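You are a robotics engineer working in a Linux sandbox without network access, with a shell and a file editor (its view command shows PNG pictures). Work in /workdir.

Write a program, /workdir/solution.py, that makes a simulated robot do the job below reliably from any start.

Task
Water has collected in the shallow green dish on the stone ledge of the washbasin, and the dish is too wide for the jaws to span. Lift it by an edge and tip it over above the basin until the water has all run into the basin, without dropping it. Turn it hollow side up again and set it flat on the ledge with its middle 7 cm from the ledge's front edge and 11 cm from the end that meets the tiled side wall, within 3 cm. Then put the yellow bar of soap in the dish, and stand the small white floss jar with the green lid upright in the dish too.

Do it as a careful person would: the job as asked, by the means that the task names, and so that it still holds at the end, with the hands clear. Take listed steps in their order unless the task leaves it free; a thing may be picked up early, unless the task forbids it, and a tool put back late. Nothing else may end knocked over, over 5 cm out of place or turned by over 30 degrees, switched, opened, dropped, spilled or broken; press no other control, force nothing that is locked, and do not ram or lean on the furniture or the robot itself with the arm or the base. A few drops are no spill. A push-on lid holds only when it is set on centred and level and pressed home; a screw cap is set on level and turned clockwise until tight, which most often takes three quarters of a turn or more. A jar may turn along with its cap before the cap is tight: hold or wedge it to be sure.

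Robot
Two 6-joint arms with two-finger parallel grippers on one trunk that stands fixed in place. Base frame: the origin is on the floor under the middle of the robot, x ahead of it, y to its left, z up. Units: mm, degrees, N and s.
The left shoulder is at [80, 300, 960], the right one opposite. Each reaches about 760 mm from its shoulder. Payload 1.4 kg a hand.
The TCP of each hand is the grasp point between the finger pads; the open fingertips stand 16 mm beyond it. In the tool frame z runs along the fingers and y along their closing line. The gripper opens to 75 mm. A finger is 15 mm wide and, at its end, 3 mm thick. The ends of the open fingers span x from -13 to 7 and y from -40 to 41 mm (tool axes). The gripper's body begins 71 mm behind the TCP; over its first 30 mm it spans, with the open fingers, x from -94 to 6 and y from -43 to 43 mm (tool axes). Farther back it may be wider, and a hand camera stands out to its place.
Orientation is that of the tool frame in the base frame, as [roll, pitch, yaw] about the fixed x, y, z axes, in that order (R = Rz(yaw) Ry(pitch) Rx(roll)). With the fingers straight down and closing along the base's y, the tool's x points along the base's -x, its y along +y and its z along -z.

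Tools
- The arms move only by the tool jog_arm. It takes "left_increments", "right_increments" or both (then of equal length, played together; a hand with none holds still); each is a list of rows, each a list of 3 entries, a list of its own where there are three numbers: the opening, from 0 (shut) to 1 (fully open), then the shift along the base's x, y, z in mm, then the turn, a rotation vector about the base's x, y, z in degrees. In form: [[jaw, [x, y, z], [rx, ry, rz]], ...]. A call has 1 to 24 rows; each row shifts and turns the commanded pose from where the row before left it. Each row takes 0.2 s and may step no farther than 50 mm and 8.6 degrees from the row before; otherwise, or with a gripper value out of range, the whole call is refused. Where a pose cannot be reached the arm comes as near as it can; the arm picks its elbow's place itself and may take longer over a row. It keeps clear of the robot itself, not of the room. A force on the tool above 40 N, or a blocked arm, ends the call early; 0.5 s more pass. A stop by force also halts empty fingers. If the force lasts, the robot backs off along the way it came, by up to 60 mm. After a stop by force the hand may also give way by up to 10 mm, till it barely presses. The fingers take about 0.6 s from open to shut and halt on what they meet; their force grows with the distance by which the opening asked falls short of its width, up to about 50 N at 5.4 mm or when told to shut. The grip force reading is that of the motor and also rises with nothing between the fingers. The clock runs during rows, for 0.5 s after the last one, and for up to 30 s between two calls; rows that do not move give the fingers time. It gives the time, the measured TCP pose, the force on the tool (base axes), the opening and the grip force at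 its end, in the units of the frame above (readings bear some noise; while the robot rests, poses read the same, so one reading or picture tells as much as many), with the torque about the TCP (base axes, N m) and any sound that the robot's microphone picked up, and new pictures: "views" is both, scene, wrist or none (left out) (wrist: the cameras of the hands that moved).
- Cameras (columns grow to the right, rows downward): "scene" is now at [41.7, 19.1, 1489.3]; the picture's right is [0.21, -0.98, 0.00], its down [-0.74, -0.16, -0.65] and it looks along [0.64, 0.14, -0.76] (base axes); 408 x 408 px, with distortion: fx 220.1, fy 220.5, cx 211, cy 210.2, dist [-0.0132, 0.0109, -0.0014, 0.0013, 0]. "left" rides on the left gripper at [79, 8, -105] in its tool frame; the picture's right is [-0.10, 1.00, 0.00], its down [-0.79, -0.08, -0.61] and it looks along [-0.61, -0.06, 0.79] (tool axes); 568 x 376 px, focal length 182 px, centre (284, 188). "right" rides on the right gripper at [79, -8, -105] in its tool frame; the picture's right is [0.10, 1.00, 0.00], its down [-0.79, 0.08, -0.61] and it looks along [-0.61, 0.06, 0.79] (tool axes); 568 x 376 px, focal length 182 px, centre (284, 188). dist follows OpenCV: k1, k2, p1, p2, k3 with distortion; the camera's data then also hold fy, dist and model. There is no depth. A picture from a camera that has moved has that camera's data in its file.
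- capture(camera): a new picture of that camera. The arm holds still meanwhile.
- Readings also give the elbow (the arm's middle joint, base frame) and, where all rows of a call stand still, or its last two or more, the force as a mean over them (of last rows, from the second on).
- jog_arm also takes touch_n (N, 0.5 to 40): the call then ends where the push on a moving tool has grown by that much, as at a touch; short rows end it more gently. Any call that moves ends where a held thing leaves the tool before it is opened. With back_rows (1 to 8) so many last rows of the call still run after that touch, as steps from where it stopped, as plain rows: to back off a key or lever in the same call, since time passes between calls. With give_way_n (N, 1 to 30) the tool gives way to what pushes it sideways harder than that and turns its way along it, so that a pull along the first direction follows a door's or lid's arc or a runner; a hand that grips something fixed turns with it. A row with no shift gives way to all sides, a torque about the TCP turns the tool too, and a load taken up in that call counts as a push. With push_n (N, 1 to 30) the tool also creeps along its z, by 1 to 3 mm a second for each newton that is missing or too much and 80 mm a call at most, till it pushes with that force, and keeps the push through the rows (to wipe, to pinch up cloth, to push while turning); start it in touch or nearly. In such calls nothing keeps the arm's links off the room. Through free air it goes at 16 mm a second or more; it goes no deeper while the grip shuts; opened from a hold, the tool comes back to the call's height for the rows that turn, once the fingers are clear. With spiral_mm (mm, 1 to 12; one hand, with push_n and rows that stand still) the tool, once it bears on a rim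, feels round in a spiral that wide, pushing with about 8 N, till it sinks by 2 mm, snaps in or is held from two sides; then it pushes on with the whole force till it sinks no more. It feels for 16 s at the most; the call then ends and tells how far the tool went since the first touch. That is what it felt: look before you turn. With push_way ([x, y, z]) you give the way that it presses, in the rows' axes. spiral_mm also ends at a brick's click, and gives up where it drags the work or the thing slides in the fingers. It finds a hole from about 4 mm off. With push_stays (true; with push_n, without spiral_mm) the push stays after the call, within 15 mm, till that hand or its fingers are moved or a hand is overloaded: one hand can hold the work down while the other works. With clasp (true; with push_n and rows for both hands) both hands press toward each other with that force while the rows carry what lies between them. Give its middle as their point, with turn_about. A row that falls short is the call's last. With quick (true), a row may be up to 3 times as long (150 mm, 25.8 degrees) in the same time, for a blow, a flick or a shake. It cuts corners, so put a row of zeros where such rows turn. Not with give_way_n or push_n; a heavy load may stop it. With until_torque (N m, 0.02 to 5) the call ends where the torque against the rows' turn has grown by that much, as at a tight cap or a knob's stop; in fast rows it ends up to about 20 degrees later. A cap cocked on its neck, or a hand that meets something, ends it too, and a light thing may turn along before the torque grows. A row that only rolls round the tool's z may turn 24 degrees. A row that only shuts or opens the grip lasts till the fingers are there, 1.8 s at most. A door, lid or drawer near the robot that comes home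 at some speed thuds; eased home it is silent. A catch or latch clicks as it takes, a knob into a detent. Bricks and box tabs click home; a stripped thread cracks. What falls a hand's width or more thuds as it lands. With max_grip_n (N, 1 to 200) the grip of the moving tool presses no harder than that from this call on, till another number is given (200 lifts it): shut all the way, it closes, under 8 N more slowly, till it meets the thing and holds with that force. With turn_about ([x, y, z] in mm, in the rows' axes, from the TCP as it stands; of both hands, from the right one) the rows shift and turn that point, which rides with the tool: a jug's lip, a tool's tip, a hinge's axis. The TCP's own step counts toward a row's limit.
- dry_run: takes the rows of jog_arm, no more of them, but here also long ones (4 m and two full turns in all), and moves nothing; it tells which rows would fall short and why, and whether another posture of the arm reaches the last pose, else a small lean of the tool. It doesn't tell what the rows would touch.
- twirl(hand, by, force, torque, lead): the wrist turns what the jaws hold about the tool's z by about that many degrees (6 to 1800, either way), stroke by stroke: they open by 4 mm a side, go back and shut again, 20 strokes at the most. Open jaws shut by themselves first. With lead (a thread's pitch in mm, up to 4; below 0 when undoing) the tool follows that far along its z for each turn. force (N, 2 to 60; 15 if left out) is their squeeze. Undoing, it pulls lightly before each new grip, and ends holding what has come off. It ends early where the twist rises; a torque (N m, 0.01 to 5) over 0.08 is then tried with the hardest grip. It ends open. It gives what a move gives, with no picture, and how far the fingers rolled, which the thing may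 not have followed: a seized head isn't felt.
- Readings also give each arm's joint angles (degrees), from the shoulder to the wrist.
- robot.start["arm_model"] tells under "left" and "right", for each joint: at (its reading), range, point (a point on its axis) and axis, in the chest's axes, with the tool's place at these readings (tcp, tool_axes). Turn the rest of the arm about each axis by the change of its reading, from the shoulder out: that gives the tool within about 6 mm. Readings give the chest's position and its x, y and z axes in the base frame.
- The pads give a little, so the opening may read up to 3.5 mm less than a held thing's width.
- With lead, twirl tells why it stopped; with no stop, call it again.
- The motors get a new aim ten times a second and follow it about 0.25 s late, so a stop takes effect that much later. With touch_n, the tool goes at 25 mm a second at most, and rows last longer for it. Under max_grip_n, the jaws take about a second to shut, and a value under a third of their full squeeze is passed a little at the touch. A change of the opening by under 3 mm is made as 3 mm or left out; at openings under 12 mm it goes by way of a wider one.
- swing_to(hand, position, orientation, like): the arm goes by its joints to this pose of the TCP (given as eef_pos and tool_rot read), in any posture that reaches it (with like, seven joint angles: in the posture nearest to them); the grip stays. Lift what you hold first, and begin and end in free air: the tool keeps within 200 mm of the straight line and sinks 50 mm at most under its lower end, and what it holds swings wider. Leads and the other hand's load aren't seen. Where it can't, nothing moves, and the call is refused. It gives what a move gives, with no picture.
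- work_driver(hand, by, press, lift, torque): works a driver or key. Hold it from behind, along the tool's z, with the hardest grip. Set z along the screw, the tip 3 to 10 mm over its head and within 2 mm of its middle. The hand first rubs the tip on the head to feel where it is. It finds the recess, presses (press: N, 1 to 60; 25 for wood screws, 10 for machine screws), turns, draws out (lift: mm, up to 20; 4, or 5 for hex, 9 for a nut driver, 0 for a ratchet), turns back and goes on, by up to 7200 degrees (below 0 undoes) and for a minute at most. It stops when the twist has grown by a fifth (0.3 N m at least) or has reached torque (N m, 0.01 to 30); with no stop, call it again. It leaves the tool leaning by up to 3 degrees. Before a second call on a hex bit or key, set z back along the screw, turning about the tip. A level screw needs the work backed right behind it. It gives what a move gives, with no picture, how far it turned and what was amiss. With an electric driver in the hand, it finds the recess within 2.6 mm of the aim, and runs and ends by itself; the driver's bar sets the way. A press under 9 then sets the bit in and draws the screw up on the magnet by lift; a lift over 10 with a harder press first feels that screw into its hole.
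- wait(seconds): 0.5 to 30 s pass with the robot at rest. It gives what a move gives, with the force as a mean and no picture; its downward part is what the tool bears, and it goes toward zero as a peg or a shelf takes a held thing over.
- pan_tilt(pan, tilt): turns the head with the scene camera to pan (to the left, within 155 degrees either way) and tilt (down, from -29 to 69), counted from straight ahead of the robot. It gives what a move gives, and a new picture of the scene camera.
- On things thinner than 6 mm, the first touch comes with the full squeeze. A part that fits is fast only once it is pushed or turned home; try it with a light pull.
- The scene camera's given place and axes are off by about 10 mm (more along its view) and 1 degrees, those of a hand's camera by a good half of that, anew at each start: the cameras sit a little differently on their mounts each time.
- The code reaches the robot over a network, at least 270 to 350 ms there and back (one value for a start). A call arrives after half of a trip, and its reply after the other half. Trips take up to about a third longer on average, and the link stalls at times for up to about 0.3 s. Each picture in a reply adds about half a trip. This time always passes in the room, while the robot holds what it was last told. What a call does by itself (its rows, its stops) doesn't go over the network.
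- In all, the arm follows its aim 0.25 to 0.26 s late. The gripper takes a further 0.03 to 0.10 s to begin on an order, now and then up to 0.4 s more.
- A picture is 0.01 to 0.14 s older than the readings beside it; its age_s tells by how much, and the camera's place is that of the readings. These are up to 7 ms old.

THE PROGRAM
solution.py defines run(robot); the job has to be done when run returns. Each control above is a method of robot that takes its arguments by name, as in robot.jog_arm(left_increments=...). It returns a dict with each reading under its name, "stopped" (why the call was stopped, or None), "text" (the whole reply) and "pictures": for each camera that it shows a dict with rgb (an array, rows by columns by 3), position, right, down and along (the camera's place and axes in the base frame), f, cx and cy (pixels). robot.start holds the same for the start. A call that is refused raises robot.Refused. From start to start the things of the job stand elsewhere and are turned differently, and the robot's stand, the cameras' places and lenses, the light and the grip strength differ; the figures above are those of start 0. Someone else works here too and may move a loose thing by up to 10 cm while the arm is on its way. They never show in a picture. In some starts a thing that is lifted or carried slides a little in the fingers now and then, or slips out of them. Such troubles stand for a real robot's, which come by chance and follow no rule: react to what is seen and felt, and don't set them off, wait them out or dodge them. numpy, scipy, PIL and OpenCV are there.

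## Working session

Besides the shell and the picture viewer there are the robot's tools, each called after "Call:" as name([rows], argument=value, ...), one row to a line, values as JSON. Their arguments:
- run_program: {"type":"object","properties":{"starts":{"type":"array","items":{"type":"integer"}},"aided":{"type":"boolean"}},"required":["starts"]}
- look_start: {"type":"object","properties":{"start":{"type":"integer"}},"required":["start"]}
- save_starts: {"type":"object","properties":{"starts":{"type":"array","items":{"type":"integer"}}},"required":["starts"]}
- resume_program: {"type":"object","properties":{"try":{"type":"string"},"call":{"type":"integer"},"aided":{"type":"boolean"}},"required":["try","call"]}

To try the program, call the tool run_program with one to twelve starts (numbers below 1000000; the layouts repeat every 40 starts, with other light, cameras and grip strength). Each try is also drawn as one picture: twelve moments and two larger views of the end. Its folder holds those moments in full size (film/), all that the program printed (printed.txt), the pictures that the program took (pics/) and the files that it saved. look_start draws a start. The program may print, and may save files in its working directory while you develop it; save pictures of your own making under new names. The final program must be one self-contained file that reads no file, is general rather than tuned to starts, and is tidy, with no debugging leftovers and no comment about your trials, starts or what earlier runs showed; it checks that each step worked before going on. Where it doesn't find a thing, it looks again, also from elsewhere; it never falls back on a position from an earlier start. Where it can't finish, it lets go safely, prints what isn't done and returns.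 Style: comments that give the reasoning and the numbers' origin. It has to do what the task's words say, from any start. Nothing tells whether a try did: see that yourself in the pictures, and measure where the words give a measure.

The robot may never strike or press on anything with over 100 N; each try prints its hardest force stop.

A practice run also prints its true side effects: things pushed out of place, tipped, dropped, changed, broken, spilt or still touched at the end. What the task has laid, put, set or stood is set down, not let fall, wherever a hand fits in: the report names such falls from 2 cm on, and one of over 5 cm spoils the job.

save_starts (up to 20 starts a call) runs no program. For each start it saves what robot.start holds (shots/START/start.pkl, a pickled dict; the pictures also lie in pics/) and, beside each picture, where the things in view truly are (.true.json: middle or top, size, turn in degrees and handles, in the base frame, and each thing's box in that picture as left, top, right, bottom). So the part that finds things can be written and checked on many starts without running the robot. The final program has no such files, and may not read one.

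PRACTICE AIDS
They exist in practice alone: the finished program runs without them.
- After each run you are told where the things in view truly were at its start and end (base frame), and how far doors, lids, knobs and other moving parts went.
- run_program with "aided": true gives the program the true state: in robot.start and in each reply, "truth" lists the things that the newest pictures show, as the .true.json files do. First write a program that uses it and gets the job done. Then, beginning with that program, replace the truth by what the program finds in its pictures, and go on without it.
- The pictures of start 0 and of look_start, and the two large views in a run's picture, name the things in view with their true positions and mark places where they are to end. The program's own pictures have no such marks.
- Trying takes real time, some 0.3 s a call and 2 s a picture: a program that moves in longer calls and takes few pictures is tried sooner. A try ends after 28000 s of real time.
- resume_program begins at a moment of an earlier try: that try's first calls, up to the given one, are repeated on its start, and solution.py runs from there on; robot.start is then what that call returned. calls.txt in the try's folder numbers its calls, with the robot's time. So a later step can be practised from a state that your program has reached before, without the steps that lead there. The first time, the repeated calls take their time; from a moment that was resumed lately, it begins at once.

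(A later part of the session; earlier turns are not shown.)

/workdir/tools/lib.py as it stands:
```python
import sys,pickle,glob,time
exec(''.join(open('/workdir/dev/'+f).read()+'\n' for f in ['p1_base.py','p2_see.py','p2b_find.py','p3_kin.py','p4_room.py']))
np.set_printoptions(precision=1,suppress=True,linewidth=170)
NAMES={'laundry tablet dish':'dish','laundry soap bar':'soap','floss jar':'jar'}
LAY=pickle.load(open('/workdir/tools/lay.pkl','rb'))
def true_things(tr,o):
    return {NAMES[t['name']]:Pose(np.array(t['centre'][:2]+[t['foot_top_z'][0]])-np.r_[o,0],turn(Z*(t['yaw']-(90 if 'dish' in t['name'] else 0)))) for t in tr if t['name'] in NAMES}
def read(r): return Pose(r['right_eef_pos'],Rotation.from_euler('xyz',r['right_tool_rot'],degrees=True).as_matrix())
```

```bash
cd /workdir; cat dev/p6_job.py dev/p9_dev.py
```

```text
DISH_GOAL = Pose([70, 110, LEDGE])   # from the task: 7 cm from the front edge, 11 cm from the wall
DISH_FLOOR = 3.0
# Places in the dish: the soap lies across its left half, the jar stands in the right one.
SPOT = {"soap": Pose([0, 31, DISH_FLOOR]), "jar": Pose([0, -36, DISH_FLOOR])}
WIDTH = {"dish": 3, "soap": 52, "jar": 33}      # between the pads
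DROOP = {"dish": 8, "soap": 6, "jar": 2.5}      # mm by which each load was seen to pull the hand down
# Hand poses from which the ledge, the basin's rim and its bowl are seen past the fingers.
LOOKOUTS = {"ledge": pointing([-30, 150, 905], 28, 3), "rim": pointing([-30, 270, 925], 35, 28),
            "near rim": pointing([-110, 250, 935], 18, 40), "bowl": pointing([-70, 400, 940], 30, 50)}
# The room that the soap or the jar may take up on the rim, wherever someone has put them meanwhile.
ON_THE_RIM = [Solid([BASIN_FRONT, 278, RIM], [230, 340, RIM + 36]),
              Solid([BASIN_FRONT - 3, 278, RIM], [-55, 470, RIM + 36])]


def squared(pose):
    """The same upright box, named so that its yaw lies within 90 degrees of zero."""
    return Pose(pose.p, turn(Z * ((pose.yaw + 90) % 180 - 90)))


def behind_walls(view, dish):
    """A copy of a picture in which the dish's walls that face the camera count as hiding what is in it."""
    view = copy.copy(view)
    corners = np.array([[-55, -80], [55, -80], [55, 80], [-55, 80]])
    eye = dish.inverse()(view.pose.p)[:2]
    for a, b in zip(corners, np.roll(corners, -1, axis=0)):
        if (eye - (a + b) / 2) @ (a + b) > 0:
            wall = np.array([[*(end * inset), z] for end in (a, b) for z in (0, 25) for inset in (1, 0.94)])
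            view.hidden = view.hidden | silhouette(view, dish(wall))
    return view


class Job:
    def __init__(self, robot):
        self.robot, self.arm = robot, Arm(robot)
        self.things = {}                    # where each thing was last seen
        self.held = self.in_hand = self.as_taken = None
        self.emptied = False

    # ---- seeing

    def picture(self):
        return View(self.robot.capture(camera="right")["pictures"]["right"])

    def look(self, *names, seek=(), room=False, shot=None):
        """Takes a hand picture and returns which of the named things show in it.

        They are looked for where they were, and those in `seek` everywhere else too.
        """
        arm = self.arm
        view, angles = shot or (self.picture(), arm.angles)
        bare = copy.copy(view)
        view.pose = arm.mount
        hide_hand(view, arm.mount, arm.width)
        if self.held:
            view.hidden = view.hidden | silhouette(view, self.in_hand(SHAPE[self.held]), 3)
        arm.place(view, angles)
        camera = bare.pose = view.pose
        slope = arm.slope(angles, camera.p)[2]
        height_doubt = np.sqrt(slope @ arm.doubt @ slope + 2 ** 2)
        found = {}
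        for name in (name for name in SHAPE if name in names and name != self.held):
            # The camera looks out from between the fingers, so they can't hide what they straddle.
            astride = name in self.things and arm.pose_at(angles).inverse()(self.things[name].p)[2] < 45
            part = bare if astride and name != "dish" else view
            if name != "dish" and "dish" in self.things and self.held != "dish":
                part = behind_walls(part, found["dish"][1].pose if "dish" in found else self.things["dish"])
            result = self.track(part, name, height_doubt) or (name in seek and search(part, name, height_doubt))
            note(name, result and (result[0], result[1].pose.p, result[1].pose.yaw, result[1].support, result[1].doubt))
            if result:
                found[name] = result

        def corrected(pose):
            return arm.pose_at(angles) @ arm.mount @ camera.inverse() @ pose

        # The things rest on known heights, which tells the camera's own.
        for name, (level, seen) in found.items():
            point = corrected(seen.pose).p
            if level != BOWL_FLOOR and seen.support > 0.65 and not self.in_dish(name, point):
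                arm.learn(arm.slope(angles, point)[2:3], np.array([level - point[2]]), 4 * seen.doubt[2] ** 2 + 1)
        if room:
            view.pose = corrected(camera)
            shift, sharpness = find_room(view, 16)
            note("room", shift, sharpness)
            if sharpness > 0.3:
                arm.learn(arm.slope(angles, np.array([0, 150, LEDGE]))[:2], -shift[:2], 3 ** 2 * np.eye(2))
        for name, (_, seen) in found.items():
            self.things[name] = squared(corrected(seen.pose))
        self.view, view.pose = view, corrected(camera)
        note("look", arm.pose.p, "bend", arm.state, {n: (self.things[n].p, self.things[n].yaw, found[n][1].support) for n in found})
        return set(found)

    def track(self, view, name, height_doubt):
        """Refits a thing near where it was; its level and sighting, or None."""
        if name not in self.things:
            return None
        before = self.things[name]
        level = min(levels_at(*before.p[:2]) or [LEDGE], key=lambda z: abs(z - before.p[2]))
        level += DISH_FLOOR * self.in_dish(name, before.p)
        guess = Pose([*before.p[:2], level], before.R)
        seen = sight(view, name, guess, [10, 10, height_doubt, 0, 0, 0 if name == "jar" else 8])
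        if seen and seen.support > 0.5 and abs(seen.pose.p[2] - level) < 3 * height_doubt + 3:
            return level, seen
        return None

    def in_dish(self, name, point):
        if name == "dish" or "dish" not in self.things or self.held == "dish":
            return False
        x, y, z = self.things["dish"].inverse()(point)
        return bool(abs(x) < 52 and abs(y) < 77 and z < 12)

    def check_hold(self):
        """Measures how the held thing sits in the fingers."""
        view, name = self.picture(), self.held
        view.pose = self.arm.mount
        # The pads fix its side-to-side place; it can slide, and swivel, between them.
        doubt = {"dish": [2, 1, 1.5, 1, 0.8, 0.5], "soap": [3, 1, 1.5, 1, 2, 0.5], "jar": [1.5, 1, 1.5, 1, 2, 0]}
        seen = sight(view, name, self.as_taken, doubt[name])
        if seen:
            d = self.as_taken.inverse() @ seen.pose
            note("hold", name, d.p, turn_vector(d.R), seen.support, self.arm.width)
        if seen and seen.support > 0.5:
            self.in_hand = seen.pose

    def find(self, name):
        """Looks for a thing from one lookout after another, the likeliest first."""
        place = self.things[name].p if name in self.things else DISH_GOAL.p
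        for pose in sorted(LOOKOUTS.values(), key=lambda pose: np.linalg.norm(pose([0, 0, 160]) - place)):
            self.travel(self.arm.drawn_in(pose), JAW_SPAN)
            if name in self.look(*SHAPE, seek=SHAPE, room=True):
                return self.things[name]
        self.things.pop(name, None)
        raise Setback(f"the {name} is not to be seen")

    def get_bearings(self):
        """Parks the left hand, then measures the camera's mount and finds the room."""
        start, arm = self.robot.start, self.arm
        aside = (np.array([270, 450, 950]) - start["left_eef_pos"]) / 6
        self.robot.jog_arm(left_increments=[[1.0, aside.tolist(), [0, 0, 0]]] * 6, views="none")
        shots = [(View(start["pictures"]["right"]), arm.angles)]
        # These poses lie well above the basin and short of the side wall.
        for pose in (pointing([370, -160, 930], 10, 10), pointing([430, -70, 930], 12, 20),
                     pointing([490, -120, 920], 22, 3)):
            arm.go(pose, speed=200)
            shots.append((self.picture(), arm.angles))
        arm.mount, misfit = find_mount([view for view, _ in shots])
        note("mount", arm.mount.p - MOUNT.p, misfit)
        shifts = []
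        arm.state[6:] = [570, -280]     # the middle of the search
        for view, angles in shots[1:]:
            hide_hand(view, arm.mount, JAW_SPAN)
            arm.place(view, angles)
            shifts.append(find_room(view, 120))
        note("room", shifts)
        arm.state[6:] += np.median([shift for shift, _ in shifts], axis=0)[:2]
        for shot in shots[2:]:
            self.look(*SHAPE, seek=SHAPE, room=True, shot=shot)

    # ---- moving

    def obstacles(self, *but):
        things = [solid for name, pose in self.things.items() if name not in (*but, self.held)
                  for solid in solids_of(name, pose)]
        return FITTINGS + things + ON_THE_RIM * (self.held == "dish")

    def balls(self, opening):
        """The hand with what it holds."""
        balls = hand_balls(opening, self.arm.mount)
        if self.held:
            x, y, top = SHAPE[self.held].max(0)
            grid = np.array(list(itertools.product(np.linspace(-x, x, 9), np.linspace(-y, y, 11), (0, top))))
            balls = np.vstack([balls, np.c_[self.in_hand(grid), np.zeros(len(grid))]])
        return balls

    def travel(self, goal, opening=None, speed=170):
        """Goes to a pose, straight if that is clear and else up and over."""
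        arm, here = self.arm, self.arm.pose
        balls, solids = self.balls(max(arm.width, opening or 0)), self.obstacles()
        wanted = min(15, clearance(balls, here, solids) - 1, clearance(balls, goal, solids) - 1)
        best = None
        for rise in (None, 0, 20, 45, 80):
            via = [] if rise is None else [arm.drawn_in(Pose([*pose.p[:2], max(here.p[2], goal.p[2]) + rise], pose.R))
                                           for pose in (here, goal)]
            steps = arm.spaced([here, *via, goal], np.linspace(0, 1, 41)[1:])
            if min(arm.spare(pose) for pose in steps) > 2:
                free = min(clearance(balls, pose, solids) for pose in steps)
                if best is None or free > best[0]:
                    best = free, via
                if free >= wanted:
                    break
        note("travel", rise, wanted, best and best[0])
        if best is None or best[0] < min(wanted, 3):
            raise Setback("no clear way for the hand")
        if opening is not None:
            arm.jaw = opening / JAW_SPAN
        arm.go(*best[1], goal, speed=speed)

    def tool_for(self, thing):
        """The tool pose that puts the held thing at a pose."""
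        return thing @ self.in_hand.inverse()

    def choose(self, name, grips, opening):
        """The best of some (penalty, tool pose in the thing's frame): in reach, and clear of all around."""
        balls, others = self.balls(opening), self.obstacles(name)
        own, tips = solids_of(name, Pose()), balls[:, 2] > -8
        best = None
        for penalty, grip in sorted(grips, key=lambda g: g[0]):
            pose = self.things[name] @ grip
            spare = self.arm.spare(pose)
            if spare > 6 and (best is None or 19 - penalty > best[0]):
                around, astride = clearance(balls[~tips], pose, others), clearance(balls, grip, own)
                if min(around - 2, astride, clearance(balls[tips], pose, others)) > 2:
                    score = min(spare, 20) / 4 + min(around, 15) * 0.4 + min(astride, 8) - penalty
                    if best is None or score > best[0]:
                        best = score, grip, spare, around, astride
        note("choose", name, best and (best[0], best[1].p, 180 - best[1].lean, best[1].yaw, best[2:]))

    def reach_for(self, name, grips, opening):
        """Brings the open fingers onto a thing, looking again on the way. Returns False if no grip suits."""
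        arm = self.arm
        for _ in range(5):
            grip = self.choose(name, grips, opening)
            if grip is None:
                return False
            before = self.things[name]
            self.travel(arm.drawn_in((before @ grip).moved(Z * 42), 4), opening)
            if name not in self.look(*SHAPE, seek=[name]):
                raise Setback(f"the {name} is no longer where it was")
            now = self.things[name]
            if np.linalg.norm(now.p - before.p) < 9 and angle_between(now.R[0], before.R[0]) < 5:
                arm.lower_to(now @ grip)
                note("off", (now @ grip).R.T @ (arm.pose.p - (now @ grip).p), arm.pose.p[2] - (now @ grip).p[2])
                self.look(name)
                miss = arm.pose.p - (self.things[name] @ grip).p
                note("miss", miss)
                return True
        raise Setback(f"the {name} doesn't stay put")

    def take(self, name):
        """Shuts the fingers on a thing; they pull it square and to their middle."""
        arm = self.arm
        arm.grip(0, max_grip_n=45)
        note("grip", arm.width)
        if not max(0.8, WIDTH[name] - 5) < arm.width < WIDTH[name] + 4:
            raise Setback(f"the fingers closed to {arm.width:.0f} mm on the {name}")
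        tool, thing = arm.pose, self.things[name]
        square = turn(Z * ((tool.yaw + 270) % 180 - 90))
        offset = square.T @ (tool.p - thing.p) if name == "jar" else thing.inverse()(tool.p)
        offset[1] = 78.5 if name == "dish" else 0
        self.held, self.in_hand = name, tool.inverse() @ Pose(tool.p - square @ offset, square)
        self.as_taken = self.in_hand
        self.lead_unladen = arm.lead
        arm.lead = arm.lead + DROOP[name] * np.array([0.4, 0.15, 1])

    def set_down(self, goal, opening):
        """Lowers the held thing onto its place, lets go and lifts the hand off."""
        arm, name = self.arm, self.held
        arm.lower_to(self.tool_for(goal.moved(Z * 3)))
        arm.touch_down(self.tool_for(goal).p[2])
        self.things[name] = arm.pose @ self.in_hand
        note("down", self.things[name].p - goal.p)
        self.held, arm.lead = None, self.lead_unladen
        arm.grip(opening)
        arm.go(arm.drawn_in(arm.pose.moved(Z * 45)), speed=70)

    # ---- the dish

    def drag_dish(self):
        """Slides the dish, by fingers hooked inside it, to where its left wall can be pinched."""
        arm, dish = self.arm, self.things["dish"]
        depths = [(tilt / 10 + z, tilt, z) for tilt in range(36, 64, 4) for z in (11, 14)]
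        if dish.p[0] > 105 or abs(dish.yaw) > 15:
            # Two fingers, well apart, pull the front wall and keep it square.
            way, opening, goal = -X, JAW_SPAN, Pose([75, np.clip(dish.p[1], 95, 190), LEDGE])
            grips = [(cost, tip_at([-50 + (25 - z) * np.tan(np.radians(tilt)), y, z], tilt, 0))
                     for cost, tilt, z in depths for y in (-10, 0, 10)]
        else:
            # The back of one finger pulls the right wall. The hand's body keeps it from going nearer the side wall.
            way, opening, goal = -Y, 0, Pose([dish.p[0], 135, LEDGE])
            grips = [(cost, tip_at([0, -62, z], tilt, 0)) for cost, tilt, z in depths]
        if not self.reach_for("dish", grips, opening):
            raise Setback("the dish is out of reach")
        hook = self.things["dish"].inverse() @ arm.pose
        # The fingers first cross the gap to the wall that they pull.
        balls, walls = self.balls(opening), solids_of("dish", Pose())[1:]
        gap = next((d for d in range(40) if clearance(balls, hook.moved(way * d), walls) < 0.8), 0)
        end = goal @ hook.moved(way * gap)
        arm.go(end, speed=45, free=False)
        # The dish's friction holds the soft arm back.
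        arm.nudge(way * np.clip((end.p - arm.pose.p) @ way, 0, 18))
        note("drag", gap, goal.p, arm.pose.p - end.p)
        self.things["dish"] = goal
        arm.go(arm.pose.moved(-5 * way), arm.pose.moved(45 * Z - 5 * way), speed=70)

    def lift_dish(self):
        """Pinches the dish's left wall and lifts it a little, level."""
        arm = self.arm
        # A flat hand reaches farther, but the camera has to stay above the rim to see how the dish lies.
        grips = [(abs(tilt - 47) / 4 + abs(x + 10) / 8 + max(0, 36 - grip(arm.mount.p)[2]) / 2, grip)
                 for tilt in range(38, 53, 3) for x in (0, -10, -20) for grip in [tip_at([x, 78.5, 6.5], tilt, 0)]]
        for _ in range(5):
            if self.reach_for("dish", grips, 27):
                break
            self.drag_dish()
            self.find("dish")
        else:
            raise Setback("the dish's edge can't be reached")
        self.take("dish")
        dish = arm.pose @ self.in_hand
        # It comes away from the side wall as it rises.
        arm.go(arm.drawn_in(arm.pose.moved([0, np.clip(100 - dish.p[1], 0, 12), 18])), speed=40)
        self.check_hold()

    def pouring_poses(self):
        """Tool poses that tip the dish from level to past upright, about its near right corner.

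        The dish reaches out from the hand, so it starts headed far left to get that corner
        over the bowl, and swings back as it tips to spare the wrist. The corner goes as deep
        into the bowl as the arm reaches, and as low as clears the rim and what stands on it.
        """
        lip, tips = np.array([-45, -76, 25]), [0, 15, 30, 60, 90, 115]
        headings, slants = [85, 78, 66, 38, 8, -15], [35, 35, 35, 32, 18, 0]
        balls, solids = self.balls(3), self.obstacles()
        for depth in range(85, 30, -5):
            poses = []
            for tip in range(0, 116, 5):
                R = turn(Z * np.interp(tip, tips, headings)) @ turn(tip * turn(-Z * np.interp(tip, tips, slants)) @ X)
                inward = [np.interp(tip, [40, 110], ends) for ends in ([depth, 80], [depth + 10, 120])]
                pose = self.tool_for(Pose(np.r_[BOWL[0] + inward, max(805, 868 - 2 * tip)] - R @ lip, R))
                for _ in range(8):
                    pose = pose.moved(Z * max(0, 18 - clearance(balls, pose, solids)))
                if self.arm.spare(pose) < 7:
                    break
                poses.append(pose)
            if len(poses) > 100 / 5:
                note("pour", depth, len(poses), np.array([(p @ self.in_hand)(lip)[2] for p in poses[::3]]))
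                return poses
        raise Setback("the dish can't be tipped over the bowl")

    def empty_dish(self):
        arm = self.arm
        self.lift_dish()
        dish = arm.pose @ self.in_hand
        level = Pose([min(dish.p[0], 80), dish.p[1], 858], turn(Z * dish.yaw))
        arm.go(arm.drawn_in(self.tool_for(Pose(dish.p + 30 * Z, level.R))), arm.drawn_in(self.tool_for(level)), speed=80)
        self.check_hold()
        self.travel(self.pouring_poses()[0], speed=100)
        self.check_hold()
        poses = self.pouring_poses()
        arm.go(*poses[:7], speed=50)
        arm.go(*poses[7:13], speed=80)
        arm.go(*poses[13:], speed=110)
        self.arm.read(self.robot.wait(seconds=3))
        self.check_hold()
        note("tipped", (arm.pose @ self.in_hand).lean)
        self.emptied = (arm.pose @ self.in_hand).lean > 95
        arm.go(*poses[-2::-1], speed=190)
        self.check_hold()
        self.place_dish()

    def place_dish(self):
        self.travel(self.tool_for(DISH_GOAL.moved(Z * 110)))
        self.arm.go(self.tool_for(DISH_GOAL.moved(Z * 35)), speed=100)
        self.check_hold()
        self.set_down(DISH_GOAL, 25)

    # ---- the soap and the jar

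    def soap_grips(self):
        """Grips across the soap's width. A skewed one keeps the camera off the rim and the jar,
        and the soap then turns square between the pads."""
        balls, soap = self.balls(JAW_SPAN), solids_of("soap", Pose())
        left, right = (balls[(balls[:, 2] > -60) & (side * balls[:, 1] > 0)] for side in (1, -1))
        grips = []
        for tilt, skew, x in itertools.product(range(30, 68, 4), range(-35, 36, 5), (0, -8, -16, -23)):
            grip = tip_at([x, 0, 5], tilt, skew)
            grip = grip @ Pose(Y * (clearance(right, grip, soap) - clearance(left, grip, soap)) / 2)
            grips.append((tilt / 12 + abs(skew) / 6 + abs(x) / 8, grip))
        return grips

    def put_in(self, name):
        arm = self.arm
        if name == "soap":
            opening, grips = JAW_SPAN, self.soap_grips()
        else:
            opening = 62
            grips = [(abs(tilt - 38) / 5 + abs(heading - 15) / 20, tip_at([0, 0, 7], tilt, heading))
                     for tilt in range(26, 60, 4) for heading in range(-15, 65, 10)]
        if not self.reach_for(name, grips, opening):
            raise Setback(f"the {name} can't be reached")
        self.take(name)
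        arm.go(arm.drawn_in(arm.pose.moved(Z * 18), 4), speed=50)
        self.check_hold()
        self.travel(self.tool_for((self.things["dish"] @ SPOT[name]).moved(Z * 40)), speed=130)
        if "dish" not in self.look("dish", seek=["dish"]):
            raise Setback("the dish is no longer where it was")
        self.check_hold()
        self.set_down(self.things["dish"] @ SPOT[name], WIDTH[name] + 13)


def run(robot):
    job = Job(robot)
    job.get_bearings()
    job.find("dish")
    job.empty_dish()
    job.find("dish")
    job.find("soap")
    job.put_in("soap")
    job.find("jar")
    job.put_in("jar")
    job.find("dish")


import pickle, traceback
np.set_printoptions(precision=1, suppress=True, linewidth=200)
NOTES = []
REC = []
def _fmt(a):
    if isinstance(a, (float, np.floating)): return f"{a:.2f}"
    if isinstance(a, dict): return "{" + ", ".join(f"{k}: {_fmt(v)}" for k, v in a.items()) + "}"
    if isinstance(a, (list, tuple)): return "(" + " ".join(_fmt(v) for v in a) + ")"
    return str(a)
def note(*a): NOTES.append(f"[{len(REC) - 1}] " + " ".join(_fmt(v) for v in a))
def snap(robot): robot.capture(camera="scene")
class Recorder:
    def __init__(s, robot):
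        s.r, s.start, s.Refused = robot, robot.start, robot.Refused
        REC.append(("start", None, robot.start))
    def __getattr__(s, n):
        def call(**k):
            r = getattr(s.r, n)(**k); REC.append((n, k, r))
            if r.get("stopped"): note("STOPPED", r["stopped"])
            return r
        return call
DRAW = []
_sight = sight
def sight(view, name, guess, doubt, blob=None):
    r = _sight(view, name, guess, doubt, blob)
    if r: DRAW.append((len(REC) - 1, name, hull_sides(view.project(r.pose(SHAPE[name])))[0], r.support, blob is None,
                       (view.pose.p, view.pose.R), (guess.p, guess.R), doubt, (r.pose.p, r.pose.R)))
    return r
_run = run
def run(robot):
    try: _run(Recorder(robot))
    except Exception:
        NOTES.append(traceback.format_exc()); print(traceback.format_exc()[-500:])
    finally:
        open("notes.txt", "w").write("\n".join(NOTES) + "\n"); pickle.dump(REC, open("log.pkl", "wb")); pickle.dump(DRAW, open("draw.pkl", "wb"))
```

Call:
run_program(starts=[9,19,28,38])

```text
start 9: the program ran to its end; ended at 165 s after 83 calls; force stops 0; side effects: none; picture: runs/008_start9/film.png
truly, at the start (base frame, mm): laundry tablet dish middle [607.0, -177.0, 760.0], turned 90.0 degrees; wash basin middle [713.0, 243.0, 615.0], turned 0.0 degrees; vanity ledge top [750.0, -140.0, 748.0], turned 0.0 degrees; laundry soap bar middle [721.0, 29.0, 813.0], turned -11.0 degrees; floss jar middle [542.0, 36.0, 818.0], turned -36.0 degrees; toothbrush middle [802.0, 365.0, 809.0], turned 92.0 degrees; basin tap lever middle [826.0, 243.0, 898.0], turned to -0.0 degrees (shut 0.0, open 28.0); teal hand towel middle [698.0, 603.0, 766.0], its own corners [[543.0, 515.0, 747.0], [558.0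, 515.0, 762.0], [561.0, 489.0, 754.0], [543.0, 521.0, 781.0]], 28% lying open; toothbrush middle [822.0, 385.0, 809.0], turned 86.0 degrees
truly, at the end (base frame, mm): laundry tablet dish middle [635.0, -170.0, 760.0], turned 89.0 degrees; wash basin middle [713.0, 243.0, 615.0], turned 0.0 degrees; vanity ledge top [750.0, -140.0, 748.0], turned 0.0 degrees; laundry soap bar middle [644.0, -146.0, 765.0], turned -9.0 degrees; floss jar middle [634.0, -205.0, 770.0], turned -53.0 degrees; hand wash pump middle [868.0, -50.0, 908.0], slid to -0.0 (shut 0.0, open 13.0); rinsing cup middle [875.0, -135.0, 798.0], turned 0.0 degrees; hand wash pump bottle middle [875.0, -50.0, 814.0], turned -90.0 degrees; soap bar middle [875.0, -225.0, 761.0], turned 10.0 degrees; basin plug middle [860.0, 73.0, 810.0], turned 0.0 degrees
truly, parts that move: basin tap lever turns from 0 (shut) to 28 (open) degrees: -0 at the start, -0 to -0 on the way, -0 at the end; hand wash pump slides from 0 (shut) to 13 (open) mm: -0 at the start, -0 to -0 on the way, -0 at the end

start 19: the program ran to its end; ended at 175 s after 84 calls; force stops 0; side effects: none; picture: runs/008_start19/film.png
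truly, at the start (base frame, mm): laundry tablet dish middle [706.0, -145.0, 760.0], turned 90.0 degrees; wash basin middle [713.0, 293.0, 615.0], turned 0.0 degrees; vanity ledge top [750.0, -90.0, 748.0], turned 0.0 degrees; laundry soap bar middle [689.0, 77.0, 813.0], turned 176.0 degrees; floss jar middle [484.0, 125.0, 818.0], turned -104.0 degrees; basin tap lever middle [826.0, 293.0, 898.0], turned to -0.0 degrees (shut 0.0, open 28.0); toothbrush middle [802.0, 415.0, 809.0], turned 92.0 degrees
truly, at the end (base frame, mm): laundry tablet dish middle [634.0, -118.0, 760.0], turned 89.0 degrees; wash basin middle [713.0, 293.0, 615.0], turned 0.0 degrees; vanity ledge top [750.0, -90.0, 748.0], turned 0.0 degrees; laundry soap bar middle [633.0, -89.0, 765.0], turned 177.0 degrees; floss jar middle [634.0, -155.0, 770.0], turned -121.0 degrees; hand wash pump middle [885.0, 0.0, 908.0], slid to -0.0 (shut 0.0, open 13.0); rinsing cup middle [892.0, -85.0, 798.0], turned 0.0 degrees; hand wash pump bottle middle [892.0, 0.0, 814.0], turned -90.0 degrees; soap bar middle [892.0, -175.0, 761.0], turned 10.0 degrees; basin plug middle [860.0, 123.0, 810.0], turned 0.0 degrees
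truly, parts that move: basin tap lever turns from 0 (shut) to 28 (open) degrees: -0 at the start, -0 to -0 on the way, -0 at the end; hand wash pump slides from 0 (shut) to 13 (open) mm: -0 at the start, -0 to -0 on the way, -0 at the end

start 28: the program ran to its end; ended at 168 s after 85 calls; force stops 0; side effects: none; picture: runs/008_start28/film.png
truly, at the start (base frame, mm): laundry tablet dish middle [669.0, -120.0, 760.0], turned 90.0 degrees; wash basin middle [713.0, 293.0, 615.0], turned 0.0 degrees; vanity ledge top [750.0, -90.0, 748.0], turned 0.0 degrees; laundry soap bar middle [648.0, 77.0, 813.0], turned 171.0 degrees; floss jar middle [517.0, 79.0, 818.0], turned -49.0 degrees; basin tap lever middle [826.0, 293.0, 898.0], turned to -0.0 degrees (shut 0.0, open 28.0); toothbrush middle [802.0, 415.0, 809.0], turned 92.0 degrees
truly, at the end (base frame, mm): laundry tablet dish middle [634.0, -116.0, 760.0], turned 90.0 degrees; wash basin middle [713.0, 293.0, 615.0], turned 0.0 degrees; vanity ledge top [750.0, -90.0, 748.0], turned 0.0 degrees; laundry soap bar middle [635.0, -89.0, 765.0], turned 172.0 degrees; floss jar middle [636.0, -151.0, 770.0], turned -65.0 degrees; hand wash pump middle [868.0, -14.0, 908.0], slid to -0.0 (shut 0.0, open 13.0); rinsing cup middle [875.0, -99.0, 798.0], turned 0.0 degrees; hand wash pump bottle middle [875.0, -14.0, 814.0], turned -90.0 degrees; soap bar middle [875.0, -189.0, 761.0], turned 10.0 degrees; basin plug middle [860.0, 123.0, 810.0], turned 0.0 degrees
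truly, parts that move: basin tap lever turns from 0 (shut) to 28 (open) degrees: -0 at the start, -0 to -0 on the way, -0 at the end; hand wash pump slides from 0 (shut) to 13 (open) mm: -0 at the start, -0 to -0 on the way, -0 at the end

start 38: the program ran to its end; ended at 196 s after 104 calls; force stops 0; side effects: none; picture: runs/008_start38/film.png
truly, at the start (base frame, mm): laundry tablet dish middle [675.0, -46.0, 760.0], turned 90.0 degrees; wash basin middle [713.0, 293.0, 615.0], turned 0.0 degrees; vanity ledge top [750.0, -90.0, 748.0], turned 0.0 degrees; laundry soap bar middle [694.0, 75.0, 813.0], turned -178.0 degrees; floss jar middle [549.0, 68.0, 818.0], turned 155.0 degrees; basin tap lever middle [826.0, 293.0, 898.0], turned to -0.0 degrees (shut 0.0, open 28.0); toothbrush middle [802.0, 415.0, 809.0], turned 92.0 degrees
truly, at the end (base frame, mm): laundry tablet dish middle [634.0, -118.0, 760.0], turned 90.0 degrees; wash basin middle [713.0, 293.0, 615.0], turned 0.0 degrees; vanity ledge top [750.0, -90.0, 748.0], turned 0.0 degrees; laundry soap bar middle [636.0, -88.0, 765.0], turned 176.0 degrees; floss jar middle [631.0, -151.0, 770.0], turned 141.0 degrees; hand wash pump middle [868.0, 12.0, 908.0], slid to -0.0 (shut 0.0, open 13.0); rinsing cup middle [875.0, -73.0, 798.0], turned 0.0 degrees; hand wash pump bottle middle [875.0, 12.0, 814.0], turned -90.0 degrees; soap bar middle [875.0, -163.0, 761.0], turned 10.0 degrees; basin plug middle [860.0, 123.0, 810.0], turned 0.0 degrees
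truly, parts that move: basin tap lever turns from 0 (shut) to 28 (open) degrees: -0 at the start, -0 to -0 on the way, -0 at the end; hand wash pump slides from 0 (shut) to 13 (open) mm: -0 at the start, -0 to -0 on the way, -0 at the end
```

View /workdir/runs/008_start9/film.png

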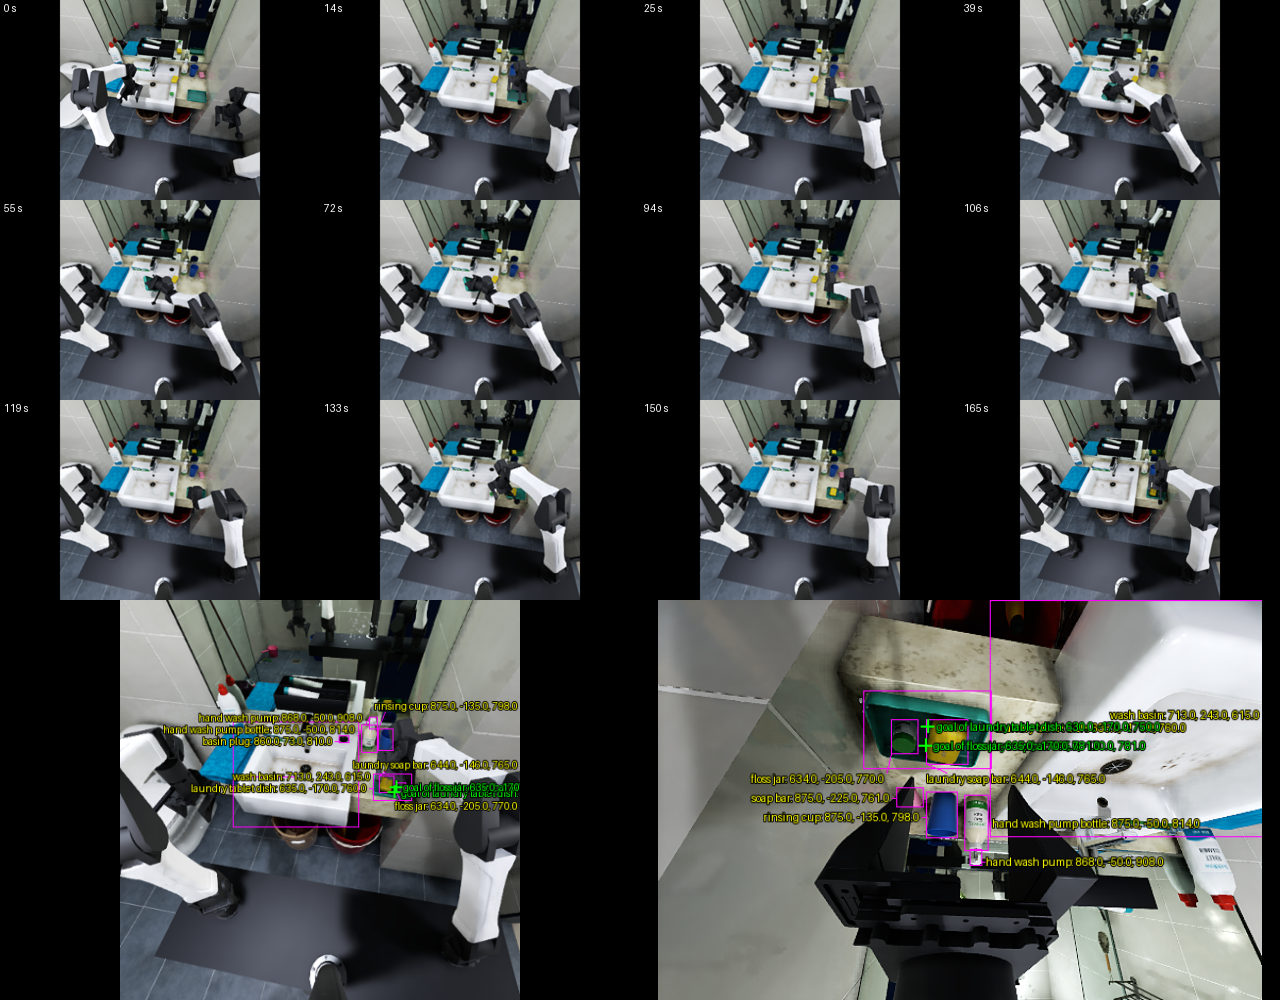

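```bash
cd /workdir/tools; cat n.sh mont.py calls.py; sh n.sh 008_start9 190
```

```text
grep -v '^\[[0-9]*\] \(dish\|soap\|jar\) ' /workdir/runs/$1*/notes.txt | sed 's/bend \[[^]]*\] //' | cut -c1-${2:-170}
import sys,pickle,cv2,numpy as np
# mont.py run cam cols scale idx...
def mont(ims,cols,out='/workdir/view/a.png'):
    H=max(i.shape[0] for i in ims); W=max(i.shape[1] for i in ims)
    ims=[cv2.copyMakeBorder(i,0,H-i.shape[0],0,W-i.shape[1],0) for i in ims]
    while len(ims)%cols: ims.append(np.zeros_like(ims[0]))
    cv2.imwrite(out,np.vstack([np.hstack(ims[i:i+cols]) for i in range(0,len(ims),cols)]))
if __name__=='__main__':
    import glob
    log=pickle.load(open(glob.glob(f'/workdir/runs/{sys.argv[1]}*/log.pkl')[0],'rb')); cam=sys.argv[2]; cols=int(sys.argv[3]); sc=float(sys.argv[4])
    f=glob.glob(f'/workdir/runs/{sys.argv[1]}*/draw.pkl'); draw=pickle.load(open(f[0],'rb')) if f and cam=='right' else []
    idx=[int(i) for i in sys.argv[5:]] or range(len(log)); ims=[]
    for i in idx:
        p=log[i][2].get('pictures',{}).get(cam)
        if p is None: continue
        im=np.ascontiguousarray(p['rgb'][:,:,::-1])
        for d in draw:
            if d[0]==i and d[3]>0.2: cv2.polylines(im,[np.int32(np.clip(d[2],-2000,2000)*8)],True,(255,0,255) if d[4] else (0,0,255),1,cv2.LINE_AA,3)
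        if cam!='scene': im=im[::-1,::-1]
        im=cv2.resize(np.ascontiguousarray(im),None,fx=sc,fy=sc,interpolation=cv2.INTER_CUBIC if sc>1 else cv2.INTER_AREA)
        cv2.putText(im,str(i),(4,18),0,.6,(0,0,255),2); ims.append(im)
    mont(ims,cols)
from lib import *
run=glob.glob(f'/workdir/runs/{sys.argv[1]}*')[0]; log=pickle.load(open(run+'/log.pkl','rb')); o=np.r_[LAY[int(run.split('start')[1])%40]['o'],0]
cmd=read(log[0][2])
for i,(n,k,r) in enumerate(log):
    rows=(k or {}).get('right_increments',[])
    for j,s,w in rows: cmd=cmd.moved(s,w)
    if int(sys.argv[2])<=i<=int(sys.argv[3]) and 'right_eef_pos' in r:
        p=read(r); print(i,len(rows),r['time_s'],p.p-o,'cmd-p',cmd.p-p.p,'F',np.array(r['right_contact_force']),'w',r['right_gripper_width'],r['right_grip_force'],'q',np.array(r['right_joint angles'])[[1,3,4]],r['stopped'] or '',r.get('heard',''))
[7] mount [ 5.9 -1.7 -6.1] 0.10
[7] room (([-6.  4.  0.] 0.68) ([-5.  5.  0.] 0.75) ([-4.  3.  0.] 0.66))
[7] room [-1.  2.  0.] 0.72
[7] look [-70.7 155.6 926.9] {dish: ([ 46.9  98.7 749.1] 0.19 1.00), soap: ([165.5 306.9 798.5] -11.07 1.00), jar: ([-12.2 316.1 796. ] 0.00 1.00)}
[7] room [ 1. -9.  0.] 0.67
[7] look [-71.2 160.6 927. ] {dish: ([ 49.1 101.3 748.3] -0.10 0.95), jar: ([-14.2 317.  799.4] 0.03 1.00)}
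[7] travel None 15 88.11
[9] room [ 1. -1.  0.] 0.50
[9] look [-29.9 152.4 905.2] {dish: ([ 48.2 101.8 748.5] -0.06 0.94), soap: ([164.6 308.9 799.9] -12.18 0.81), jar: ([-16.1 316.4 800.1] 0.03 0.89)}
[9] choose dish (14.29 [-10.   78.5  21.3] 47.00 -0.00 (95.16 24.22 3.70))
[9] travel None 15 43.10
[11] look [ 35.3 179.8 807. ] {dish: ([ 46.4 105.  748. ] 0.39 0.88), soap: ([163.4 313.9 799.7] -12.46 1.00), jar: ([-17.7 320.5 800.5] 0.03 0.74)}
[13] off [-0.6  0.1  0.1] 0.32
[14] look [ 36.2 183.2 769.4] {dish: ([ 45.7 104.7 748.2] 0.56 0.98)}
[14] miss [ 1.3  0.1 -0.1]
[15] grip 2.30
[17] hold dish [-0.2 -0.3 -0.3] [ 0.2  0.1 -0.1] 0.93 2.30
[19] hold dish [-0.6 -0.4 -0.7] [ 0.2 -0.   0.1] 0.80 2.30
[19] pour 85 24 [879.  863.5 847.6 828.1 805.  805.  805.  805. ]
[19] travel None 15 17.79
[22] hold dish [-1.1 -0.4 -0.6] [0.3 0.1 0. ] 0.92 2.30
[22] pour 85 24 [879.  863.5 847.6 828.1 805.  805.  805.  805. ]
[30] hold dish [-0.9 -0.9 -0.1] [ 0.   0.2 -0. ] 0.89 2.10
[30] tipped 113.13
[33] hold dish [-1.2 -0.3 -0.4] [ 0.2  0.1 -0. ] 0.92 2.10
[33] travel None 15 17.73
[36] hold dish [-0.8 -0.4 -0.4] [0.3 0.  0.1] 0.93 2.10
[39] down [ 0.3 -0.1  0.8]
[41] travel None 15 42.19
[43] room [ 0. -2.  0.] 0.52
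[43] look [-29.  152.4 906.6] {dish: ([ 73.9 109.4 748.2] -0.30 0.96), soap: ([164.3 310.2 799.3] -12.50 0.83), jar: ([-17.1 316.6 800.2] 0.04 0.92)}
[43] travel None 15 73.54
[45] room [11.  6.  0.] 0.27
[45] look [-27.7 268.2 925.1] {dish: ([ 73.6 111.7 748.1] -0.20 0.77), soap: ([162.  312.2 800.2] -10.09 0.98), jar: ([-17.5 319.3 799.4] 0.04 1.00)}
[45] choose soap (-1.27 [-20.   -5.3  16.7] 66.00 30.00 (10.43 14.72 3.61))
[45] travel None 15 24.49
[47] look [142.1 311.3 858.4] {soap: ([161.7 309.1 800. ] -11.68 0.93)}
[49] off [ 3.   1.1 -0.4] -2.59
[50] look [139.8 307.6 814.1] {}
[50] miss [-1.3 -0.4 -2.6]
[51] grip 54.40
[53] hold soap [19.9 -0.5  4.7] [ 0.9 -3.3  0.2] 0.39 54.40
[53] travel 0 2.35 3.38
[55] look [ 51.4 142.4 804.2] {dish: ([ 69.6 106.4 747.9] 0.04 0.77)}
[56] hold soap [23.  -0.6  1.6] [  1.6   4.9 -12.5] 0.35 54.20
[60] down [2.7 1.8 4.4]
[62] travel None 15 27.52
[64] room [-1.  0.  0.] 0.60
[64] look [-108.1  250.   932.7] {dish: ([ 76.1 110.9 748.4] -1.25 0.91), soap: ([ 89.5 134.7 749.8] -8.55 0.83), jar: ([-14.3 320.3 797.6] 0.04 1.00)}
[64] choose jar (19.00 [ 0.   0.  22.8] 38.00 15.00 (39.39 24.56 12.14))
[64] travel None 15 25.40
[66] look [-14.7 321.2 863.4] {dish: ([ 75.1 109.1 748.8] -1.69 0.69), soap: ([ 86.1 133.2 751.7] -8.68 0.88), jar: ([-16.6 316.7 799.8] 0.03 1.00)}
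[68] off [ 4.5 -1.4  2. ] -4.38
[69] look [-18.8 314.8 818.1] {jar: ([-15.7 315.  800. ] 0.03 0.74)}
[69] miss [-3.  -0.2 -4.6]
[70] grip 30.90
[72] hold jar [ 0.4 -3.6 -1.6] [-0.8  5.3  0. ] 0.50 30.90
[72] travel 0 14.07 15.02
[74] look [ 69.4  74.3 809.9] {dish: ([ 76.1 109.  747.9] -1.53 0.75)}
[75] hold jar [ 0.2 -2.7 -1.9] [0.5 6.1 0. ] 0.57 30.90
[79] down [ 1.6  0.4 -0.4]
[81] travel None 14.44 17.28
[83] room [0. 0. 0.] 0.53
[83] look [-28.  152.3 907.1] {dish: ([ 76.4 111.8 747.8] -1.29 0.89), soap: ([ 87.6 136.  752.3] -7.50 0.77), jar: ([ 84.4  73.8 744. ] -1.45 0.98)}
```

```bash
cd /workdir/tools; python mont.py 008_start9 right 3 0.9 47 50 53 55 56 64 69 72 75; python calls.py 008_start9 46 61 | cut -c1-170
```

```text
46 10 103.7 [145.4 310.5 856.3] cmd-p [ 1.3 -3.1 -5.4] F [-9.4 -5.5  1.2] w 75.0 0.0 q [75.9 34.2  4.9]  
48 5 106.2 [145.9 309.6 829.4] cmd-p [ -4.   -2.1 -16.2] F [ 0.  -1.   2.1] w 75.0 0.1 q [77.7 37.2 -0.7]  
49 3 107.6 [142.5 307.7 812.1] cmd-p [ -2.1  -2.5 -12.2] F [-0.8 -0.8  1.3] w 75.0 0.0 q [78.8 38.1 -1.4]  
51 3 110.3 [142.5 308.  811.5] cmd-p [ -2.1  -2.8 -11.6] F [-2.1 -1.5  1.3] w 54.4 43.7 q [78.9 38.  -1.4]  
52 4 111.9 [139.2 306.9 817.2] cmd-p [ 7.2  4.1 30.3] F [ 1.   0.2 -2.2] w 54.4 43.9 q [78.6 35.4  3.7]  
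54 14 116.3 [ 53.3 142.2 801.7] cmd-p [ 1.7 -2.5 -0.3] F [0.8 0.7 1.4] w 54.2 42.7 q [ 48.5 102.3 -32.7]  
57 5 119.3 [ 46.7 135.7 768.9] cmd-p [8.1 1.3 8.4] F [-3.  -0.3  2. ] w 54.2 42.8 q [ 52.6 103.5 -36.8]  
58 3 120.8 [ 53.8 138.5 770.6] cmd-p [ 4.5 -0.   3.2] F [-1.   0.7  0.5] w 54.2 42.7 q [ 54.1 103.6 -42. ]  
59 3 122.3 [ 51.9 137.6 766.8] cmd-p [ 2.9 -0.4  1.9] F [-2.9 -0.6 -0.7] w 54.2 42.4 q [ 54.5 103.9 -42.6]  
60 3 123.8 [ 52.7 138.8 765.8] cmd-p [ 2.1 -1.6 -2.1] F [-2.7 -0.9  2.6] w 54.2 42.5 q [ 55.  103.9 -43.8]  
61 3 125.9 [ 52.7 138.9 766. ] cmd-p [ 2.1 -1.7 -2.3] F [-0.1 -0.3  0.1] w 65.1 0.0 q [ 54.9 103.9 -43.8]  
```

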